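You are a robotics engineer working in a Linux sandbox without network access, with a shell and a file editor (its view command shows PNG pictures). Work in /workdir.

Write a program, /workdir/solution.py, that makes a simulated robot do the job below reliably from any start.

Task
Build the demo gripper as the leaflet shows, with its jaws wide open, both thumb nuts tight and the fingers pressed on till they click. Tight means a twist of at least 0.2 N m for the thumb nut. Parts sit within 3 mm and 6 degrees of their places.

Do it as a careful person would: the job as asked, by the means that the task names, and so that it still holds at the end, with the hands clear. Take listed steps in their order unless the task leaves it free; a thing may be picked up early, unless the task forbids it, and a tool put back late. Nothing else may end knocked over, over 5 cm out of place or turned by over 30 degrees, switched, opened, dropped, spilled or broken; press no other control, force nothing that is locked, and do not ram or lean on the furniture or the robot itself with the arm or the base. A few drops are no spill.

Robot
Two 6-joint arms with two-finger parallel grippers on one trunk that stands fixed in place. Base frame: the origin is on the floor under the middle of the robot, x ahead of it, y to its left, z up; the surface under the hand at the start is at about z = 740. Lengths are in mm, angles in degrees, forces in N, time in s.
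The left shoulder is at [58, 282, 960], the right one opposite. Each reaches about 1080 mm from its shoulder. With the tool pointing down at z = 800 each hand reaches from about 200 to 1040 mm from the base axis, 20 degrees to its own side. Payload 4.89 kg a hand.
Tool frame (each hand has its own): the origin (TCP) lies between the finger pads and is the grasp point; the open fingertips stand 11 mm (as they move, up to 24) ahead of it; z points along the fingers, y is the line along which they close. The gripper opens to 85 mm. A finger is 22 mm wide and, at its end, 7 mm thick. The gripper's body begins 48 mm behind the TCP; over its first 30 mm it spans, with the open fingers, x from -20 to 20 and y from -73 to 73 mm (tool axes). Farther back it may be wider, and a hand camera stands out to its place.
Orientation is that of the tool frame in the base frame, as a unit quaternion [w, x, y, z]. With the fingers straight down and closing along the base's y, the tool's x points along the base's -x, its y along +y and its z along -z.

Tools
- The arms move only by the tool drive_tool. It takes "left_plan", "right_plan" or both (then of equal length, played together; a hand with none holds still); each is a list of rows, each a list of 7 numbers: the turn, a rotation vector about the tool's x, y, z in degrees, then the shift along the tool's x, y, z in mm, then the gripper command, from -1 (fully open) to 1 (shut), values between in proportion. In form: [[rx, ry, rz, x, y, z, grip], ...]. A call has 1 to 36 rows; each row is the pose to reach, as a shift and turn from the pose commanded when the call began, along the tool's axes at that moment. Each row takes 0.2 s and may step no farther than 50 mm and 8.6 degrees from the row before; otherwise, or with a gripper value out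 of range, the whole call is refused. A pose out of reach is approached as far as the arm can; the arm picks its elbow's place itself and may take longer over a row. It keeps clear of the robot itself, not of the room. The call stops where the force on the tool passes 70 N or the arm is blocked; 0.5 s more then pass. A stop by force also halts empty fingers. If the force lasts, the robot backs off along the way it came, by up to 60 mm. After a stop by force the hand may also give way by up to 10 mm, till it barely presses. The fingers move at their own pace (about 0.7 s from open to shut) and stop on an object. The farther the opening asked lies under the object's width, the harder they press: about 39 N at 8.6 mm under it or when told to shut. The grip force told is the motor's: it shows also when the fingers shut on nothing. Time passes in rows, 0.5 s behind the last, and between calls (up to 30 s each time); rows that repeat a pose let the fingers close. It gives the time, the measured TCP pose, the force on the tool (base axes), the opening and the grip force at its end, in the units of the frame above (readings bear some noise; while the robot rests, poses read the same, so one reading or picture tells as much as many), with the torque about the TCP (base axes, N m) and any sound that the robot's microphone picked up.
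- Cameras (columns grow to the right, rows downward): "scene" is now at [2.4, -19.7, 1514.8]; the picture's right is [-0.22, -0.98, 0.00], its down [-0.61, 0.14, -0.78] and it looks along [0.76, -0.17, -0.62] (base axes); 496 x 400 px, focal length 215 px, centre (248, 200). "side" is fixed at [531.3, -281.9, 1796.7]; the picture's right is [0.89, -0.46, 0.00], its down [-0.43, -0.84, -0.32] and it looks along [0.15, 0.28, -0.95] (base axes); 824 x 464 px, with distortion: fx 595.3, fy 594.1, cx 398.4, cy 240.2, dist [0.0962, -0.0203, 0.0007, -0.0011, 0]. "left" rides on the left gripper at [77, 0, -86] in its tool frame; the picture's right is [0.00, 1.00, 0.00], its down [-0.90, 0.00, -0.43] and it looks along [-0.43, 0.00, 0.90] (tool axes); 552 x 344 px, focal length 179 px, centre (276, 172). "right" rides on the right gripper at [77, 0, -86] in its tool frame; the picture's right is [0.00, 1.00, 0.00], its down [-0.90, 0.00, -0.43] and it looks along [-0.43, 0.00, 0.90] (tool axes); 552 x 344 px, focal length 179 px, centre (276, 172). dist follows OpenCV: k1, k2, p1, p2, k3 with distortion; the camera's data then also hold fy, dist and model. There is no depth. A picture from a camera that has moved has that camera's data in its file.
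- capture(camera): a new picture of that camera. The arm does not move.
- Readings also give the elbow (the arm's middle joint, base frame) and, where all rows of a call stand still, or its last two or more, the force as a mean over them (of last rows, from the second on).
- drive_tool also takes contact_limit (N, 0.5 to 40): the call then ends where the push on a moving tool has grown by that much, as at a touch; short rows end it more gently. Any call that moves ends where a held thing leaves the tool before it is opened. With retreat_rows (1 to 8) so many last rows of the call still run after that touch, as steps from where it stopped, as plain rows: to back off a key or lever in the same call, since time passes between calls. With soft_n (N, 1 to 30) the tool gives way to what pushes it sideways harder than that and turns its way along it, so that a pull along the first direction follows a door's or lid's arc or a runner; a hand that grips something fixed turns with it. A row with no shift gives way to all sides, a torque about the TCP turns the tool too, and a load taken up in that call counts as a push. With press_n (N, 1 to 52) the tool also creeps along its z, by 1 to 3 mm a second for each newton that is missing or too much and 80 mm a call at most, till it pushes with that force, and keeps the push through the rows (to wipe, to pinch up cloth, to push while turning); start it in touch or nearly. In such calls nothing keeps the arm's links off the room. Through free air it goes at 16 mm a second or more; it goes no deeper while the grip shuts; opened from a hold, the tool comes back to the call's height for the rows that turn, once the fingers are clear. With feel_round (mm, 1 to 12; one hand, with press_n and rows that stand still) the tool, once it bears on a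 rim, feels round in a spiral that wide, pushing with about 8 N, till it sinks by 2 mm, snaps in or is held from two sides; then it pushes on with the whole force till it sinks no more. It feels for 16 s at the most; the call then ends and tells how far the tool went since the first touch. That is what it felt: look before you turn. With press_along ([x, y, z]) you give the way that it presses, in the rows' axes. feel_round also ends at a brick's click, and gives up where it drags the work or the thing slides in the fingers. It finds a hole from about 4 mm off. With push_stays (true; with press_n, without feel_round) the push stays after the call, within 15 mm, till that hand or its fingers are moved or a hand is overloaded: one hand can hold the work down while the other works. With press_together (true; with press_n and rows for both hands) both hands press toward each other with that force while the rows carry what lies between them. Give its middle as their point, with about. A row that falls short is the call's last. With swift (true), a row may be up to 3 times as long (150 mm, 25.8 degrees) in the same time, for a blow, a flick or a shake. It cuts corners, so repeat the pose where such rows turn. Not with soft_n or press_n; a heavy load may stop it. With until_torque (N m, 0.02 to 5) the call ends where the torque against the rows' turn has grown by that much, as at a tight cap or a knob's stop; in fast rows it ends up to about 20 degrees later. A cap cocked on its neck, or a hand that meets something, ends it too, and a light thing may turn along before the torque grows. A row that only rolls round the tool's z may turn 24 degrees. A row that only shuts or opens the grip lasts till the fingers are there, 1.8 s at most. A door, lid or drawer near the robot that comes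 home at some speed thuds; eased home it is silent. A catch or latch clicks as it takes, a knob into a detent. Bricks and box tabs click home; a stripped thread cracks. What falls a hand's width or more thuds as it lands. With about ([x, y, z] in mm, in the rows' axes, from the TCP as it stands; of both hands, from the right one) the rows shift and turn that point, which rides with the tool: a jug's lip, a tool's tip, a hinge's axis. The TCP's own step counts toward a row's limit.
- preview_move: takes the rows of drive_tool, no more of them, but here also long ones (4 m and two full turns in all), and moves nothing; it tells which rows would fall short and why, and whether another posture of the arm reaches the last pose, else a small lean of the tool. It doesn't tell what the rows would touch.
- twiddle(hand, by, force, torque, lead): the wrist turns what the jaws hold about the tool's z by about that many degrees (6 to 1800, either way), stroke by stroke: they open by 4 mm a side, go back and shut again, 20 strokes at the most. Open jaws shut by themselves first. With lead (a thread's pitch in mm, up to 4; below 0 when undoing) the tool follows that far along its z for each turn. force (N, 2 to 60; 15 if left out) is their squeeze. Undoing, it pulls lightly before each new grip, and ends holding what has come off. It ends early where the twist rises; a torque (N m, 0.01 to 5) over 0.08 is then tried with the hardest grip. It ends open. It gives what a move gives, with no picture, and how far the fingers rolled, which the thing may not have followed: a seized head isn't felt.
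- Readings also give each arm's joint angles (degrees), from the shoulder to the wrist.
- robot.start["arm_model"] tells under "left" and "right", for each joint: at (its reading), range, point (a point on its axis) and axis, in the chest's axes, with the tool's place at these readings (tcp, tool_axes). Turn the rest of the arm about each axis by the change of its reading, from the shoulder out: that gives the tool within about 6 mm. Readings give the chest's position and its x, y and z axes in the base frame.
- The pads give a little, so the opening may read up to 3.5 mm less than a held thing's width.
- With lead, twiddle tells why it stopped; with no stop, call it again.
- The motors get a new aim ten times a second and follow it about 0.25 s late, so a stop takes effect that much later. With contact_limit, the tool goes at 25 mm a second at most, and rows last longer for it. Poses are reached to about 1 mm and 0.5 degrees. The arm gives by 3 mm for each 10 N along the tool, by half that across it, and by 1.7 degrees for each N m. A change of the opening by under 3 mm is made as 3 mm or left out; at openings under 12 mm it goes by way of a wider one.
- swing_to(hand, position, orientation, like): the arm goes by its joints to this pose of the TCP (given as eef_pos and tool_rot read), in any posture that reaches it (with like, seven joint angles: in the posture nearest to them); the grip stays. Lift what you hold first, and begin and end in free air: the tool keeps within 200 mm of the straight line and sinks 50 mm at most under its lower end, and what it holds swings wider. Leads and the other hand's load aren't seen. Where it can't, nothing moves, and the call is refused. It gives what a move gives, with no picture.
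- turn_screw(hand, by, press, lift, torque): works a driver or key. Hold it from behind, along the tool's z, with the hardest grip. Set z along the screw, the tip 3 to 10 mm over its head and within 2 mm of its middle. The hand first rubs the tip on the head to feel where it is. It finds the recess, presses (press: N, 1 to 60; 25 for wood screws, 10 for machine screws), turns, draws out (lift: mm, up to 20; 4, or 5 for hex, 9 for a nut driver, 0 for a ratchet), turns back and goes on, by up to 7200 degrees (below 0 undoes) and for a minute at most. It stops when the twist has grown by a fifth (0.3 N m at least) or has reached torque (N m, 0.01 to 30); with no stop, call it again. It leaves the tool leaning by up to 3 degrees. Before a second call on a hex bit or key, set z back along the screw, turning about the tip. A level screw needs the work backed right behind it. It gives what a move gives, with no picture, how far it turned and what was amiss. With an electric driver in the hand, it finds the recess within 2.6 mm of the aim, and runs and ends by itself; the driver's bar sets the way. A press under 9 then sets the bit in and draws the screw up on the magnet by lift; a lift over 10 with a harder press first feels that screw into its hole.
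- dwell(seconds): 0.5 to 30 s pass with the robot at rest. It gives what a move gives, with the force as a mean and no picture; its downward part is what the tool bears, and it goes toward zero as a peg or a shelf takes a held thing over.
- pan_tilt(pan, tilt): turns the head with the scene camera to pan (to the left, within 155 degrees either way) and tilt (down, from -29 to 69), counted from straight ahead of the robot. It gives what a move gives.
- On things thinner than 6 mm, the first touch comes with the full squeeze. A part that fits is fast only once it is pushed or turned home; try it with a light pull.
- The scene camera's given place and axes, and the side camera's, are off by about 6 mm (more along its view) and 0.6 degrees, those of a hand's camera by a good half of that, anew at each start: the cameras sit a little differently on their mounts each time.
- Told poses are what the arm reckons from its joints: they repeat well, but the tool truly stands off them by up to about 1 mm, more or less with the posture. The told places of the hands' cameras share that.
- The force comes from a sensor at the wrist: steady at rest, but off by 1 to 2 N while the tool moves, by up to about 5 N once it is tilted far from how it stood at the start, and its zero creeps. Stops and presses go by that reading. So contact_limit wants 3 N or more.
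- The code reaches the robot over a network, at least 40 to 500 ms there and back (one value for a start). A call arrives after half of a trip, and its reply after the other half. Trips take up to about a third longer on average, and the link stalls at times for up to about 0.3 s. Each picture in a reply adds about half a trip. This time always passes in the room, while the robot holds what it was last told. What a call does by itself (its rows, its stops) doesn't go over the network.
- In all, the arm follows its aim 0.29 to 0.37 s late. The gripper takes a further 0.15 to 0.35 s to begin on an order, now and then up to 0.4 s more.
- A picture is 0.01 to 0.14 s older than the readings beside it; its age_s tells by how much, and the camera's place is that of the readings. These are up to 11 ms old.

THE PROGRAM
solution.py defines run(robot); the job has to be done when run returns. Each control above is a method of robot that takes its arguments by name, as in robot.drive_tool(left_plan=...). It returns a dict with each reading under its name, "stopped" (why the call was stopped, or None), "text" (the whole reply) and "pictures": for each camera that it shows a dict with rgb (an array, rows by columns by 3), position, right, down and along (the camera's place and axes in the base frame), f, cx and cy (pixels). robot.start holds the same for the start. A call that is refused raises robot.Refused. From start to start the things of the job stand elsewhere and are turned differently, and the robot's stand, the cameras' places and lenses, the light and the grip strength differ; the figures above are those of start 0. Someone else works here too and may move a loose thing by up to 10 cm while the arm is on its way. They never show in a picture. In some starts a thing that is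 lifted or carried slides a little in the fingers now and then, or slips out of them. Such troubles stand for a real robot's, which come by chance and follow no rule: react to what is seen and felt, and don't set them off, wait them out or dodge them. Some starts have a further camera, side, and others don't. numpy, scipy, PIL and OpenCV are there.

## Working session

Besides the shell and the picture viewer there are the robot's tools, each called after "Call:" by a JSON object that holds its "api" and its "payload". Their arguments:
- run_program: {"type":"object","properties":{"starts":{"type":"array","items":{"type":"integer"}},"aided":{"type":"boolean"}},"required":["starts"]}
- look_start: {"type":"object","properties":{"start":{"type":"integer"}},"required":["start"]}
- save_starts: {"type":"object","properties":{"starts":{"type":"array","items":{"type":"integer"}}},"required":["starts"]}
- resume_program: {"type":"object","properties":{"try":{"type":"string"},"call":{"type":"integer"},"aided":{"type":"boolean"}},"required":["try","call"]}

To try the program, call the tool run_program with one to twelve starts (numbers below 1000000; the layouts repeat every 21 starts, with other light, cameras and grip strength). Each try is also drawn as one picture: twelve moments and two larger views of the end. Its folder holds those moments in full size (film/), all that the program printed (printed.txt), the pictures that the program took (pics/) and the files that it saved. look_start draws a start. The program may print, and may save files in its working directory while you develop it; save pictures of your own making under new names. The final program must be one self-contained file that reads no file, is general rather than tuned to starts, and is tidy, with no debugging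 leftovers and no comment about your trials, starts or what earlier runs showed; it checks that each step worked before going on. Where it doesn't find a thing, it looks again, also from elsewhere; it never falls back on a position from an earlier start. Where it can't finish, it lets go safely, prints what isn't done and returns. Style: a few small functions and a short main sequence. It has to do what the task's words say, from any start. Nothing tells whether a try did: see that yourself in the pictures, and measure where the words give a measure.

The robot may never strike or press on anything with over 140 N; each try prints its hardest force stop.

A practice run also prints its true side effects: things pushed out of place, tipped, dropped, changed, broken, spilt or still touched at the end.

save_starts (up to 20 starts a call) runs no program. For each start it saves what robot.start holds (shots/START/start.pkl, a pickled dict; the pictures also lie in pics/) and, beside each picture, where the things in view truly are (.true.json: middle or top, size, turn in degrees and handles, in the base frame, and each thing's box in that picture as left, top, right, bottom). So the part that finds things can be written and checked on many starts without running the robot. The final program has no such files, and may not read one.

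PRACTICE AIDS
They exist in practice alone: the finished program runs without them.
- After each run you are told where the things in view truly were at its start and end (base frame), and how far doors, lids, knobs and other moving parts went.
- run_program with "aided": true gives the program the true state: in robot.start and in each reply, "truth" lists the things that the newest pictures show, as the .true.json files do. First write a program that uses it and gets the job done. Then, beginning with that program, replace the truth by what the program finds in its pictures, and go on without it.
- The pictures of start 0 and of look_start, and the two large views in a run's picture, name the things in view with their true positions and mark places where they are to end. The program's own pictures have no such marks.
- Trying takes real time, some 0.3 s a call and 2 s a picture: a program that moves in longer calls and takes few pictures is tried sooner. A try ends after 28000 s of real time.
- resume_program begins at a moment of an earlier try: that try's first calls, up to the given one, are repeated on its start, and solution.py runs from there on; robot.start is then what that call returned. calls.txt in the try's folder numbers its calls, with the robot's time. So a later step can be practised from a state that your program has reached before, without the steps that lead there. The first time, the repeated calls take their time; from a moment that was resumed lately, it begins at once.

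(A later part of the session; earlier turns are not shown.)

View /workdir/runs/008_start11/film.png

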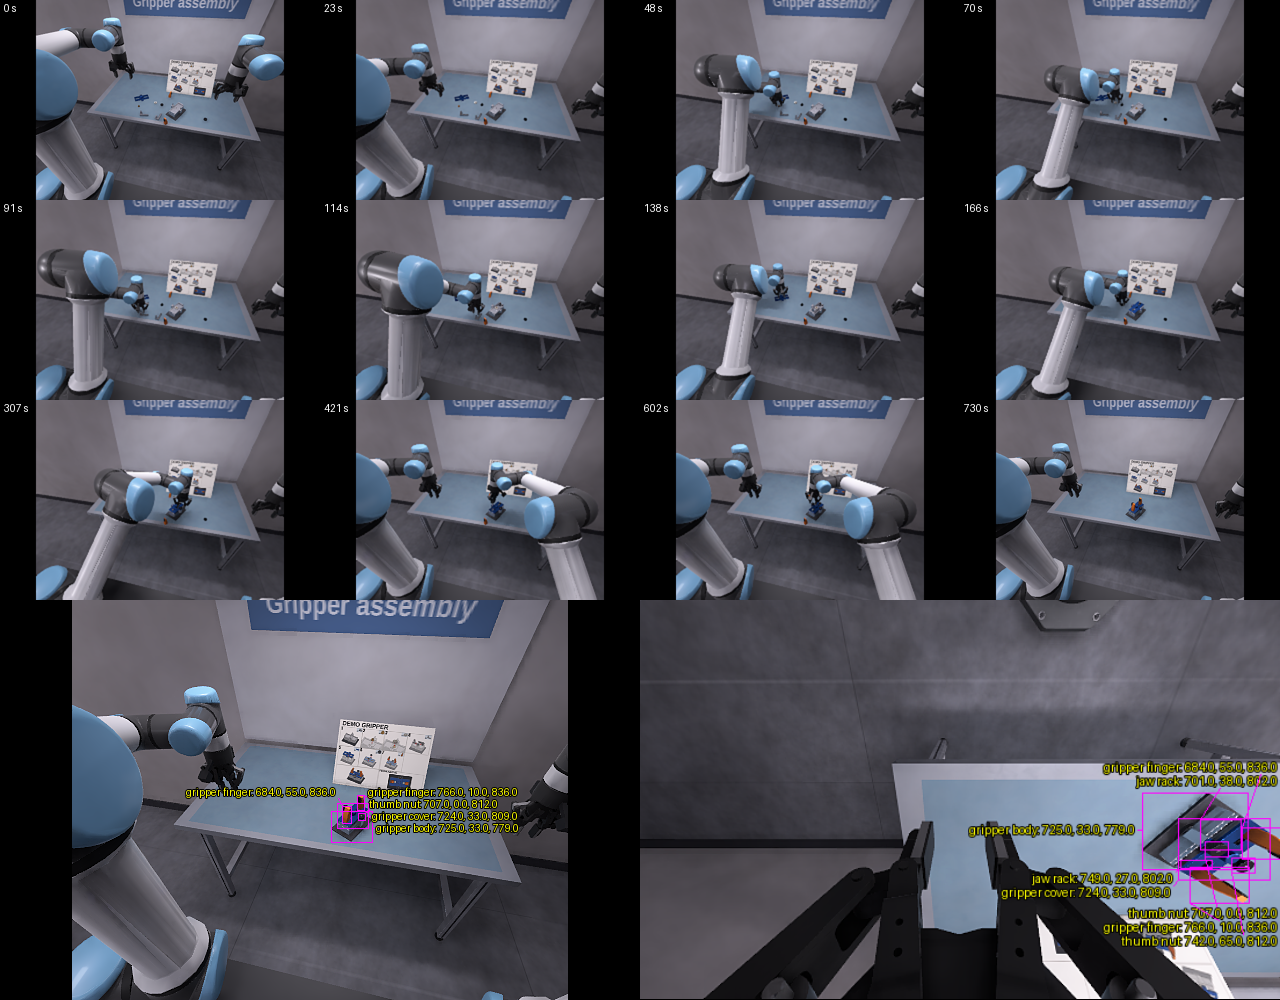

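```bash
cd /workdir && ls -la && cat mk.sh && cat src/a_geo.py
```

```text
total 168
drwxr-xr-x  8 agent agent  4096 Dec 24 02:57 .
drwxr-xr-x 22 root  root   4096 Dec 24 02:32 ..
-rw-r--r--  1 agent agent  1343 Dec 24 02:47 crop.py
-rw-r--r--  1 agent agent   923 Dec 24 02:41 ex1.py
-rw-r--r--  1 agent agent   843 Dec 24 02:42 ex2.py
-rw-r--r--  1 agent agent  1376 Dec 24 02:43 ex3.py
-rw-r--r--  1 agent agent   956 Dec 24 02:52 ex4.py
-rw-r--r--  1 agent agent   726 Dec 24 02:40 g.py
-rw-r--r--  1 agent agent  1938 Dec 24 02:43 lib0.py
-rw-r--r--  1 agent agent   724 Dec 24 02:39 lst.py
-rw-r--r--  1 agent agent   538 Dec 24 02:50 m1.py
-rw-r--r--  1 agent agent   973 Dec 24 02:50 m2.py
-rw-r--r--  1 agent agent  2095 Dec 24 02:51 m3.py
-rw-r--r--  1 agent agent  1496 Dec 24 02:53 m4.py
-rw-r--r--  1 agent agent  1167 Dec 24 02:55 m5.py
-rw-r--r--  1 agent agent   278 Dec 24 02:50 mL.pkl
-rw-r--r--  1 agent agent  1169 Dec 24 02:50 mL2.pkl
-rw-r--r--  1 agent agent  1588 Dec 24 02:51 mL3.pkl
-rw-r--r--  1 agent agent   733 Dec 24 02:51 mR3.pkl
-rw-r--r--  1 agent agent  3354 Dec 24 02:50 meas.py
-rwxr-xr-x  1 agent agent   157 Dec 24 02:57 mk.sh
-rw-r--r--  1 agent agent   573 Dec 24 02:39 mont.py
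drwxr-xr-x  2 agent agent  4096 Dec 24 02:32 pics
drwxr-xr-x  8 agent agent  4096 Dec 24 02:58 runs
-rw-r--r--  1 agent agent  3063 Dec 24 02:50 shapes0.py
drwxr-xr-x 26 agent agent  4096 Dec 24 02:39 shots
-rw-r--r--  1 agent agent 25401 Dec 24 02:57 solution.py
drwxr-xr-x  2 agent agent  4096 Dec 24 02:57 src
drwxr-xr-x  3 agent agent  4096 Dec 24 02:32 start0
-rw-r--r--  1 agent agent   536 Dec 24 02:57 t1.py
-rw-r--r--  1 agent agent   719 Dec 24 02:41 up.py
drwxr-xr-x  2 agent agent  4096 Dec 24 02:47 v
-rw-r--r--  1 agent agent  6002 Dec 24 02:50 vis.py
-rw-r--r--  1 agent agent  5370 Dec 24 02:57 x1.py
#!/bin/bash
cd /workdir; cat src/a_geo.py src/b_vis.py src/d_hand.py $1 src/z_dev.py > solution.py; python3 -c "import runpy; runpy.run_path('solution.py')"
"""Builds the demo gripper: bush, pinion, two racks, cover, two thumb nuts, two fingers.

Every part has a small solid model whose edges are fitted to the pictures of the
hand cameras. Poses are 4x4 matrices; lengths are in mm and angles in degrees.
"""
import cv2
import numpy as np
from scipy.spatial.transform import Rotation

TABLE = 740.0
inv = np.linalg.inv


# ---------------------------------------------------------------- geometry

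def unit(v):
    v = np.asarray(v, float)
    return v / np.maximum(np.linalg.norm(v, axis=-1, keepdims=True), 1e-12)


def wrap(angle, period=360.0):
    return (angle + period / 2) % period - period / 2


def nudge(d):
    """The pose given by a shift d[:3] and a rotation vector d[3:]."""
    T = np.eye(4)
    T[:3, :3] = cv2.Rodrigues(np.radians(np.asarray(d[3:], float)))[0]
    T[:3, 3] = d[:3]
    return T


def pose(at=(0, 0, 0), yaw=0.0, pitch=0.0, roll=0.0):
    return nudge([*at, 0, 0, yaw]) @ nudge([0, 0, 0, 0, pitch, 0]) @ nudge([0, 0, 0, roll, 0, 0])


def shift(x=0.0, y=0.0, z=0.0):
    T = np.eye(4)
    T[:3, 3] = x, y, z
    return T


def turn_of(T):
    return Rotation.from_matrix(T[:3, :3]).as_rotvec(degrees=True)


def yaw_of(T):
    return np.degrees(np.arctan2(T[1, 0] - T[0, 1], T[0, 0] + T[1, 1]))


def tilt_of(T):
    return np.degrees(np.arccos(np.clip(T[2, 2], -1, 1)))


def apply(T, points):
    return np.asarray(points, float) @ T[:3, :3].T + T[:3, 3]


def apart(A, B):
    """Distance of two poses along the table."""
    return np.linalg.norm(A[:2, 3] - B[:2, 3])


DOWN = pose(pitch=180)
MOUNT = pose((76.7, 0, -86.3), yaw=90, roll=-25.5)


class Prism:
    """A convex solid, or the rim of a hole, between two outlines.

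    edges names what is looked for in pictures: the lower rim, the upper rim, the sides.
    """

    def __init__(self, low, z0, z1, high=None, edges='lus', hole=False, frame=np.eye(4)):
        n = len(low)
        a = apply(frame, np.c_[low, np.full(n, z0)])
        b = apply(frame, np.c_[low if high is None else high, np.full(n, z1)])
        a2, b2 = np.roll(a, -1, 0), np.roll(b, -1, 0)
        sides, flat = unit(np.cross(b2 - a, b - a2)), np.zeros((n, 3))
        self.normals = np.vstack([sides, -frame[:3, 2], frame[:3, 2]])
        self.offsets = (self.normals * np.vstack([a, a[0], b[0]])).sum(1)
        self.corners, self.hole = np.vstack([a, b]), hole
        rims = {'l': (a, a2, flat, flat), 'u': (b, b2, flat, flat),
                's': (a, b, sides, np.roll(sides, 1, 0)) if n > 12 else (a, b, flat, flat)}
        self.edges = [rims[k] for k in edges]

    def holds(self, points):
        return (points @ self.normals.T < self.offsets).all(-1)

    def hides(self, points, eye):
        h0 = points @ self.normals.T - self.offsets + 0.12
        h1 = eye @ self.normals.T - self.offsets + 0.12
        t = h0 / np.where(h0 == h1, 1e-9, h0 - h1)
        enter = np.where(h0 > 0, np.where(h1 > 0, 2, t), 0).max(1)
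        return enter < np.where((h0 <= 0) & (h1 > 0), t, 1).min(1)


def box(x0, x1, y0, y1, z0, z1, **options):
    return Prism([(x0, y0), (x1, y0), (x1, y1), (x0, y1)], z0, z1, **options)


def disc(r, z0, z1, y=0.0, **options):
    a = np.radians(np.arange(0, 360, 15))
    return Prism(np.c_[r * np.cos(a), y + r * np.sin(a)], z0, z1, **options)


class Shape:
    """A union of prisms, with sample points along its edges."""

    def __init__(self, prisms, step=1.5):
        self.solids = [p for p in prisms if not p.hole]
        self.corners = np.vstack([p.corners for p in self.solids])
        self.middle = (self.corners.min(0) + self.corners.max(0)) / 2
        self.radius = np.linalg.norm(self.corners - self.middle, axis=1).max()
        samples = [self.sample(p, *rim, step) for p in prisms for rim in p.edges]
        if samples:
            self.points, self.along, self.face1, self.face2 = map(np.vstack, zip(*samples))

    def sample(self, prism, a, b, face1, face2, step):
        """Points along the edges a-b, without those on seams or inside the union."""
        count = np.maximum(1, np.round(np.linalg.norm(b - a, axis=1) / step)).astype(int)
        k = np.repeat(np.arange(len(a)), count)
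        t = np.concatenate([(np.arange(c) + 0.5) / c for c in count])
        points, along = a[k] + (b - a)[k] * t[:, None], unit(b - a)[k]
        u = unit(np.cross(along, (0.31, 0.53, 0.79)))
        angle = np.radians(np.arange(0, 360, 10))[:, None, None]
        ring = points + 0.2 * (np.cos(angle) * u + np.sin(angle) * np.cross(along, u))
        full = np.any([s.holds(ring) for s in self.solids], 0).mean(0)
        keep = prism.hole | (full < prism.holds(ring).mean(0) + 0.02) | ((abs(full - 0.5) > 0.04) & (full < 0.9))
        return points[keep], along[keep], face1[k][keep], face2[k][keep]

    def hides(self, points, eye):
        hidden = np.zeros(len(points), bool)
        rays = unit(points - eye)
        near = np.linalg.norm(np.cross(rays, self.middle - eye), axis=1) < self.radius
        if near.any():
            hidden[near] = np.any([s.hides(points[near], eye) for s in self.solids], 0)
        return hidden

    def seen_from(self, eye):
        to = eye - self.points
        i = np.flatnonzero((self.face1 * to).sum(1) * (self.face2 * to).sum(1) <= 0)
        return i[~self.hides(self.points[i], eye)]


# ---------------------------------------------------------------- the parts

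def body_shape():
    prisms = [box(-75, 75, -50, 50, 0, 8), box(-63.6, 63.6, -28.7, 28.7, 18, 45),
              box(-18.4, 18.4, -14.5, 14.5, 45, 47, edges='u'), disc(3, 47, 58.3)]
    for half in pose(), pose(yaw=180):
        prisms += [box(-63.6, 63.6, 23.3, 28.7, 45, 50.1, frame=half),
                   box(58.6, 63.6, -23.3, 23.3, 45, 59.5, frame=half),
                   box(-9.6, 9.6, 29.1, 44.5, 27, 59.7, frame=half),
                   disc(2.95, 59.7, 78.2, 37.1, frame=half)]
    return Shape(prisms, 2)


def bush_shape():
    return Shape([disc(9, 0, 1.8, edges='u'), disc(5.95, 1.8, 11.2),
                  disc(3.2, 0, 12, edges='u', hole=True)])


def pinion_shape():
    tooth = [(9.4, -1.6), (14, -0.55), (14, 0.55), (9.4, 1.6)]
    return Shape([disc(9.8, 0, 9.6, edges='u'), disc(6.25, 0, 9.6, edges='u', hole=True)]
                 + [Prism(tooth, 0, 9.2, edges='u', frame=pose(yaw=30 * i)) for i in range(12)])


def rack_shape():
    post = np.array([(-6, -6), (6, -6), (6, 3), (3, 6), (-6, 6)])
    tooth = [(-2.4, -14.5), (2.4, -14.5), (0.73, -10), (-0.73, -10)]
    return Shape([box(-8.85, 59.05, -22.75, -14.5, 0, 14.9), box(-8.85, 8.9, -14.5, 8.85, 0, 14.9),
                  Prism(post, 14.9, 35.3, edges='ls'), Prism(post, 35.3, 37, post * 0.82, edges='lu')]
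                 + [Prism(tooth, 0, 14.9, edges='u', frame=shift(14.45 + 2 * np.pi * i)) for i in range(7)])


def cover_shape():
    prisms = [box(-64, 64, -28.9, 28.9, 0, 4.8), disc(9.8, 4.8, 19.8)]
    for half in pose(), pose(yaw=180):
        prisms += [box(-9.85, 9.85, 28.9, 45, 0, 4.8, frame=half),
                   box(22, 56.25, -6.75, 6.75, 0, 4.8, edges='u', hole=True, frame=half),
                   disc(3.4, 0, 4.8, 37.1, edges='u', hole=True, frame=half)]
    return Shape(prisms, 2)


def nut_shape():
    return Shape([disc(12.5, 5, 15), disc(7, 0, 5, edges=''), disc(3.45, 0, 15, edges='u', hole=True)])


def finger_shape():
    def outline(x0, x1, y, c=1.55):
        return [(x0 + c, -y), (x1 - c, -y), (x1, c - y), (x1, y - c), (x1 - c, y), (x0 + c, y), (x0, y - c), (x0, c - y)]
    foot = outline(-11, 11, 11)
    return Shape([Prism(foot, 0, 24, edges='ls'), Prism(foot, 24, 62, outline(2, 11.1, 9)),
                  box(10, 13.9, -7.7, 7.7, 34.4, 60.4)])


def fingertip(width):
    """How far the robot's fingertips stand ahead of the TCP at this opening."""
    return 11 + 0.97 * (np.sqrt(57 ** 2 - (width / 2 - 5.4) ** 2) - 43.2)


def jaws_shape(width, edges=''):
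    """The robot's own finger pads and the links behind them, in the tool frame."""
    tip, y = fingertip(width), width / 2 + 0.4
    pad = [(-10.8, tip - 37.3), (10.8, tip - 37.3), (10.8, tip - 3.4), (7.4, tip), (-7.4, tip), (-10.8, tip - 3.4)]
    prisms = []
    for half in pose(), pose(yaw=180):
        prisms += [Prism(pad, y, y + 6.6, edges=edges, frame=half @ pose(roll=90)),
                   box(-8, 8, y + 6.7, y + 13, tip - 37, tip - 2, edges='', frame=half),
                   box(-20, 20, y + 1, 75, -90, tip - 52, edges='', frame=half),
                   box(-14, 14, y + 6.7, y + 36, tip - 52, tip - 36, edges='', frame=half)]
    return Shape(prisms + [box(-40, 40, -45, 45, -120, -68, edges='')])
```

```bash
cd /workdir && cat src/b_vis.py src/d_hand.py src/z_dev.py
```

```text
# ---------------------------------------------------------------- fitting models to pictures

class View:
    """A picture of a hand camera, with the tool's pose and what the hand hides."""

    def __init__(self, picture, hand):
        told = shift(*picture['position'])
        told[:3, :3] = Rotation.from_matrix(np.c_[picture['right'], picture['down'], picture['along']]).as_matrix()
        self.hand, self.tool, self.width = hand, told @ inv(MOUNT), hand.width
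        self.jaws = jaws_shape(hand.width)
        self.f, self.centre = picture['f'], np.array([picture['cx'], picture['cy']]) - 0.5
        self.rgb = np.asarray(picture['rgb'], np.float32)
        self.size = np.array(self.rgb.shape[1::-1])
        soft = cv2.GaussianBlur(self.rgb, (0, 0), 0.6)
        self.slopes = [cv2.Scharr(soft, -1, *d, scale=1 / 32) for d in ((1, 0), (0, 1))]
        self.level = cv2.GaussianBlur(self.rgb.mean(2), (0, 0), 3) + 25

    @property
    def camera(self):
        return self.tool @ self.hand.mount

    def pixels(self, in_camera):
        return self.centre + self.f * in_camera[..., :2] / np.maximum(in_camera[..., 2:], 1)

    def inside(self, uv, margin=3):
        return ((uv > margin) & (uv < self.size - 1 - margin)).all(-1)

    @staticmethod
    def sample(image, uv, how=cv2.INTER_LINEAR):
        return cv2.remap(image, uv.astype(np.float32), None, how, borderMode=cv2.BORDER_REPLICATE)

    def outline(self, shape, C, screens=()):
        """The visible edge points of a shape at C (camera frame), their pixels and normals."""
        i = shape.seen_from(inv(C)[:3, 3])
        points = apply(C, shape.points[i])
        uv = self.pixels(points)
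        along = self.pixels(points + 0.1 * shape.along[i] @ C[:3, :3].T) - uv
        keep = self.inside(uv) & (np.linalg.norm(along, axis=1) > 2 / np.maximum(points[:, 2], 1))
        for screen, T in screens:
            S = inv(T) @ self.camera
            keep[keep] = ~screen.hides(apply(S, points[keep]), S[:3, 3])
        return shape.points[i][keep], uv[keep], unit(along[keep])[:, ::-1] * (1, -1)

    def edge_near(self, uv, normal, reach):
        """How far along each normal the likeliest edge lies, and how clear it is (0 to 1)."""
        if not len(uv):
            return np.zeros(0), np.zeros(0)
        s = np.arange(-reach - 0.5, reach + 0.51, 0.5)
        n = normal[:, None]
        line = uv[:, None] + s[:, None] * n
        g = sum(self.sample(slope, line + k * n[..., ::-1] * (1, -1), cv2.INTER_CUBIC) * n[..., axis, None]
                for axis, slope in enumerate(self.slopes) for k in (-0.8, 0, 0.8)) / 3
        g = np.sqrt((g ** 2).mean(2)) / self.sample(self.level, uv[:, None])
        peak = (g[:, 1:-1] >= g[:, :-2]) & (g[:, 1:-1] > g[:, 2:])
        worth = peak * np.sqrt(g[:, 1:-1]) * np.exp(-(s[1:-1] / reach) ** 2)
        i, j = np.arange(len(uv)), worth.argmax(1) + 1
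        a, b, c = g[i, j - 1], g[i, j], g[i, j + 1]
        clear = peak.any(1) * np.clip((b - 0.012) / 0.04, 0, 1)
        return np.where(clear > 0, s[j] + 0.25 * (a - c) / np.minimum(a - 2 * b + c, -1e-9), 0), clear


def align(scene, spread, reaches):
    """Finds the numbers x that lay the models on the pictures' edges.

    scene(x) lists (view, shape, pose in the camera frame, screens); spread tells how
    far each number is likely to be from zero. Returns x and the share of edges met.
    """
    spread = np.asarray(spread, float)
    free = np.flatnonzero(spread)
    x, score = np.zeros(len(spread)), 0.0
    for reach in reaches:
        marks = []
        for view, shape, C, screens in scene(x):
            points, uv, normal = view.outline(shape, C, screens)
            offset, clear = view.edge_near(uv, normal, reach)
            marks.append((points, uv + offset[:, None] * normal, normal, clear))
        clear = np.concatenate([m[3] for m in marks])
        if len(clear) < 8:
            return x, 0.0

        def errors(x):
            return np.concatenate([((view.pixels(apply(C, points)) - found) * normal).sum(1)
                                   for (view, _, C, _), (points, found, normal, _) in zip(scene(x), marks)])
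        e = r = errors(x)
        J = np.stack([(errors(x + 0.01 * np.eye(len(x))[k]) - e) / 0.01 for k in free], 1)
        prior = spread[free] ** -2
        for _ in range(6):
            w = clear / (1 + (r / (0.3 * reach)) ** 2)
            step = -np.linalg.solve(J.T @ (J * w[:, None]) + np.diag(prior), J.T @ (w * e) + prior * x[free])
            r = e + J @ step
        x[free] += step
        score = np.mean(clear * np.exp(-(r / 0.8) ** 2))
    return x, score


def fit(view, shape, T, spread, reaches=(4, 2.5, 1.5, 1.5), screens=(), axes=np.eye(4)):
    """Refines the pose T of a shape; spread holds shifts and turns along the given axes."""
    pivot = axes.copy()
    pivot[:3, 3] = T[:3, 3]
    before, after = inv(view.camera) @ pivot, inv(pivot) @ T
    screens = [(view.jaws, view.tool), *screens]
    x, score = align(lambda x: [(view, shape, before @ nudge(x) @ after, screens)], spread, reaches)
    return pivot @ nudge(x) @ after, score


def mount_from_pads(view):
    """The camera's true mount, from where it sees the hand's own pads, and the fit's score."""
    pads = jaws_shape(view.width, 'lus')
    tries = []
    for x in -5, 0, 5:
        for y in -4, 0, 4:
            first = shift(x, y) @ MOUNT
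            d, score = align(lambda d: [(view, pads, inv(first @ nudge(d)), ())],
                             [5, 5, 5, 0.2, 0.2, 0.2], (12, 8, 5, 3, 2, 1.5))
            tries.append((first @ nudge(d), score))
    return max(tries, key=lambda t: t[1])


def mount_from_views(views, shape, T):
    """Refines a camera's mount and the pose of a shape that it saw from several sides."""
    pads, first = jaws_shape(views[0].width, 'lus'), views[0].hand.mount

    def scene(x):
        C = inv(first @ nudge(x[:6]))
        return [item for view in views for item in (
            (view, pads, C, ()), (view, shape, C @ inv(view.tool) @ T @ nudge(x[6:]), [(view.jaws, view.tool)]))]
    x, score = align(scene, [1, 1, 1, 0.3, 0.3, 0.3, 3, 3, 2, 0.1, 0.1, 2], (4, 3, 2, 1.5, 1.5))
    return first @ nudge(x[:6]), T @ nudge(x[6:]), score


# ---------------------------------------------------------------- the hands

class Hand:
    """One arm with its gripper and camera. Goals are tool poses in the base frame."""

    def __init__(self, robot, side):
        self.robot, self.side, self.sign = robot, side, 1 if side == 'left' else -1
        self.root = np.array([60, 420 * self.sign, 960])
        self.mount, self.offset, self.grip = MOUNT, np.zeros(3), -1.0
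        self.read(robot.start)

    def read(self, reply):
        w, x, y, z = reply[self.side + '_tool_rot']
        self.told = np.array(reply[self.side + '_eef_pos'], float)
        self.tool = shift(*self.told + self.offset)
        self.tool[:3, :3] = Rotation.from_quat([x, y, z, w]).as_matrix()
        self.width = reply[self.side + '_grip_width']
        self.force = np.array(reply[self.side + '_contact_force'], float)
        self.reply = reply
        return reply

    def look(self):
        view = View(self.robot.capture(camera=self.side)['pictures'][self.side], self)
        self.offset = 0.7 * self.offset + 0.3 * (view.tool[:3, 3] - self.told)
        self.tool = view.tool
        return view

    def wrist(self, T):
        """The arm's heading and its first wrist joint's place for a tool pose (or a stack of them)."""
        axis = T[..., :3, 2]
        w = T[..., :3, 3] - 242 * axis - self.root
        heading = np.arctan2(w[..., 1], w[..., 0]) + self.sign * np.arcsin(134 / np.hypot(w[..., 0], w[..., 1]))
        across = np.stack([-np.sin(heading), np.cos(heading), 0 * heading], -1)
        return np.degrees(heading), self.root + w - 100 * unit(np.cross(axis, across)) + 134 * self.sign * across

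    def slack(self, T):
        """How much more the arm could stretch at a tool pose; below zero it is out of reach."""
        return 817 - np.linalg.norm(self.wrist(T)[1] - self.root, axis=-1)

    def twist(self, T):
        """The tool's turn about the vertical from the arm's heading, which the last joint limits."""
        return wrap(yaw_of(T @ DOWN) - self.wrist(T)[0])

    def between(self, A, B, step):
        """Poses from A to B that wind the wrist the way it can go, slower at both ends."""
        yaws = [self.wrist(T)[0] + self.twist(T) for T in (A, B)]
        lean = turn_of(inv(pose(yaw=-yaws[0]) @ A) @ pose(yaw=-yaws[1]) @ B)
        way = B[:3, 3] - A[:3, 3]
        size = max(np.linalg.norm(way) / step, (abs(yaws[1] - yaws[0]) + np.linalg.norm(lean)) / 8)
        pace = np.ones(max(1, int(np.ceil(size))))
        if size > 1.5 and step > 5:
            pace = np.r_[0.4, pace, 0.5, 0.15]
        poses = []
        for t in np.cumsum(pace) / pace.sum():
            T = pose(yaw=t * (yaws[1] - yaws[0])) @ A @ nudge([0, 0, 0, *t * lean])
            T[:3, 3] = A[:3, 3] + t * way
            poses.append(T)
        return poses

    def drive(self, poses, start=None, **options):
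        back = inv(self.tool if start is None else start)
        rows = [[*map(float, turn_of(back @ T)), *map(float, (back @ T)[:3, 3]), float(self.grip)] for T in poses]
        return self.read(self.robot.drive_tool(**{self.side + '_plan': rows}, **options))

    def move(self, *goals, step=40, **options):
        """Goes through the goals in straight lines. Returns why it was stopped, or None."""
        poses = [T for A, B in zip((self.tool, *goals), goals) for T in self.between(A, B, step)]
        start = self.tool
        while poses:
            wide = [np.linalg.norm(turn_of(inv(start) @ T)) > 160 for T in poses[:36]] + [True]
            chunk, poses = poses[:wide.index(True)], poses[wide.index(True):]
            if self.drive(chunk, start, **options)['stopped']:
                return self.reply['stopped']
            start = chunk[-1]
        return None

    def open(self, width):
        self.grip = float(np.clip(1 - width / 42.5, -1, 1))
        self.drive([self.tool])

    def shut(self):
        self.grip = 1.0
        self.drive([self.tool] * 2)


import pickle as _pk, time as _time
np.set_printoptions(precision=2, suppress=True, linewidth=200)
_views = []
def P(T): return f"[{T[0,3]:.1f} {T[1,3]:.1f} {T[2,3]:.1f}] r{turn_of(T).round(1)}"
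_look0 = Hand.look
def _look(self, tag=''):
    pic = self.robot.capture(camera=self.side)['pictures'][self.side]
    class R:
        def capture(s, camera): return {'pictures': {camera: pic}}
    r, self.robot = self.robot, R()
    v = _look0(self); self.robot = r
    v.n = len(_views)
    _views.append(dict(pic=pic, side=self.side, width=self.width, mount=self.mount, tag=tag, time=self.reply['time']))
    return v
Hand.look = _look
def extra(o):
    keep = [l for l in o['text'].split('\n') if not any(k in l for k in ('_eef_pos','_tool_rot','_contact_force','_torque:','_grip_width','_grasp_force','_joint angles','_elbow','chest ','head pan','time:','joints allow'))]
    return ' | '.join(keep)
_read0 = Hand.read
def _read(self, o):
    _read0(self, o)
    e = extra(o)
    if e or o['stopped']: print(f"   t={o['time']} {self.side} stopped={o['stopped']} F={self.force} w={self.width} :: {e}")
    return o
Hand.read = _read
_run0 = run
def run(robot):
    try:
        _run0(robot)
    finally:
        _pk.dump(_views, open('views.pkl', 'wb'))
```

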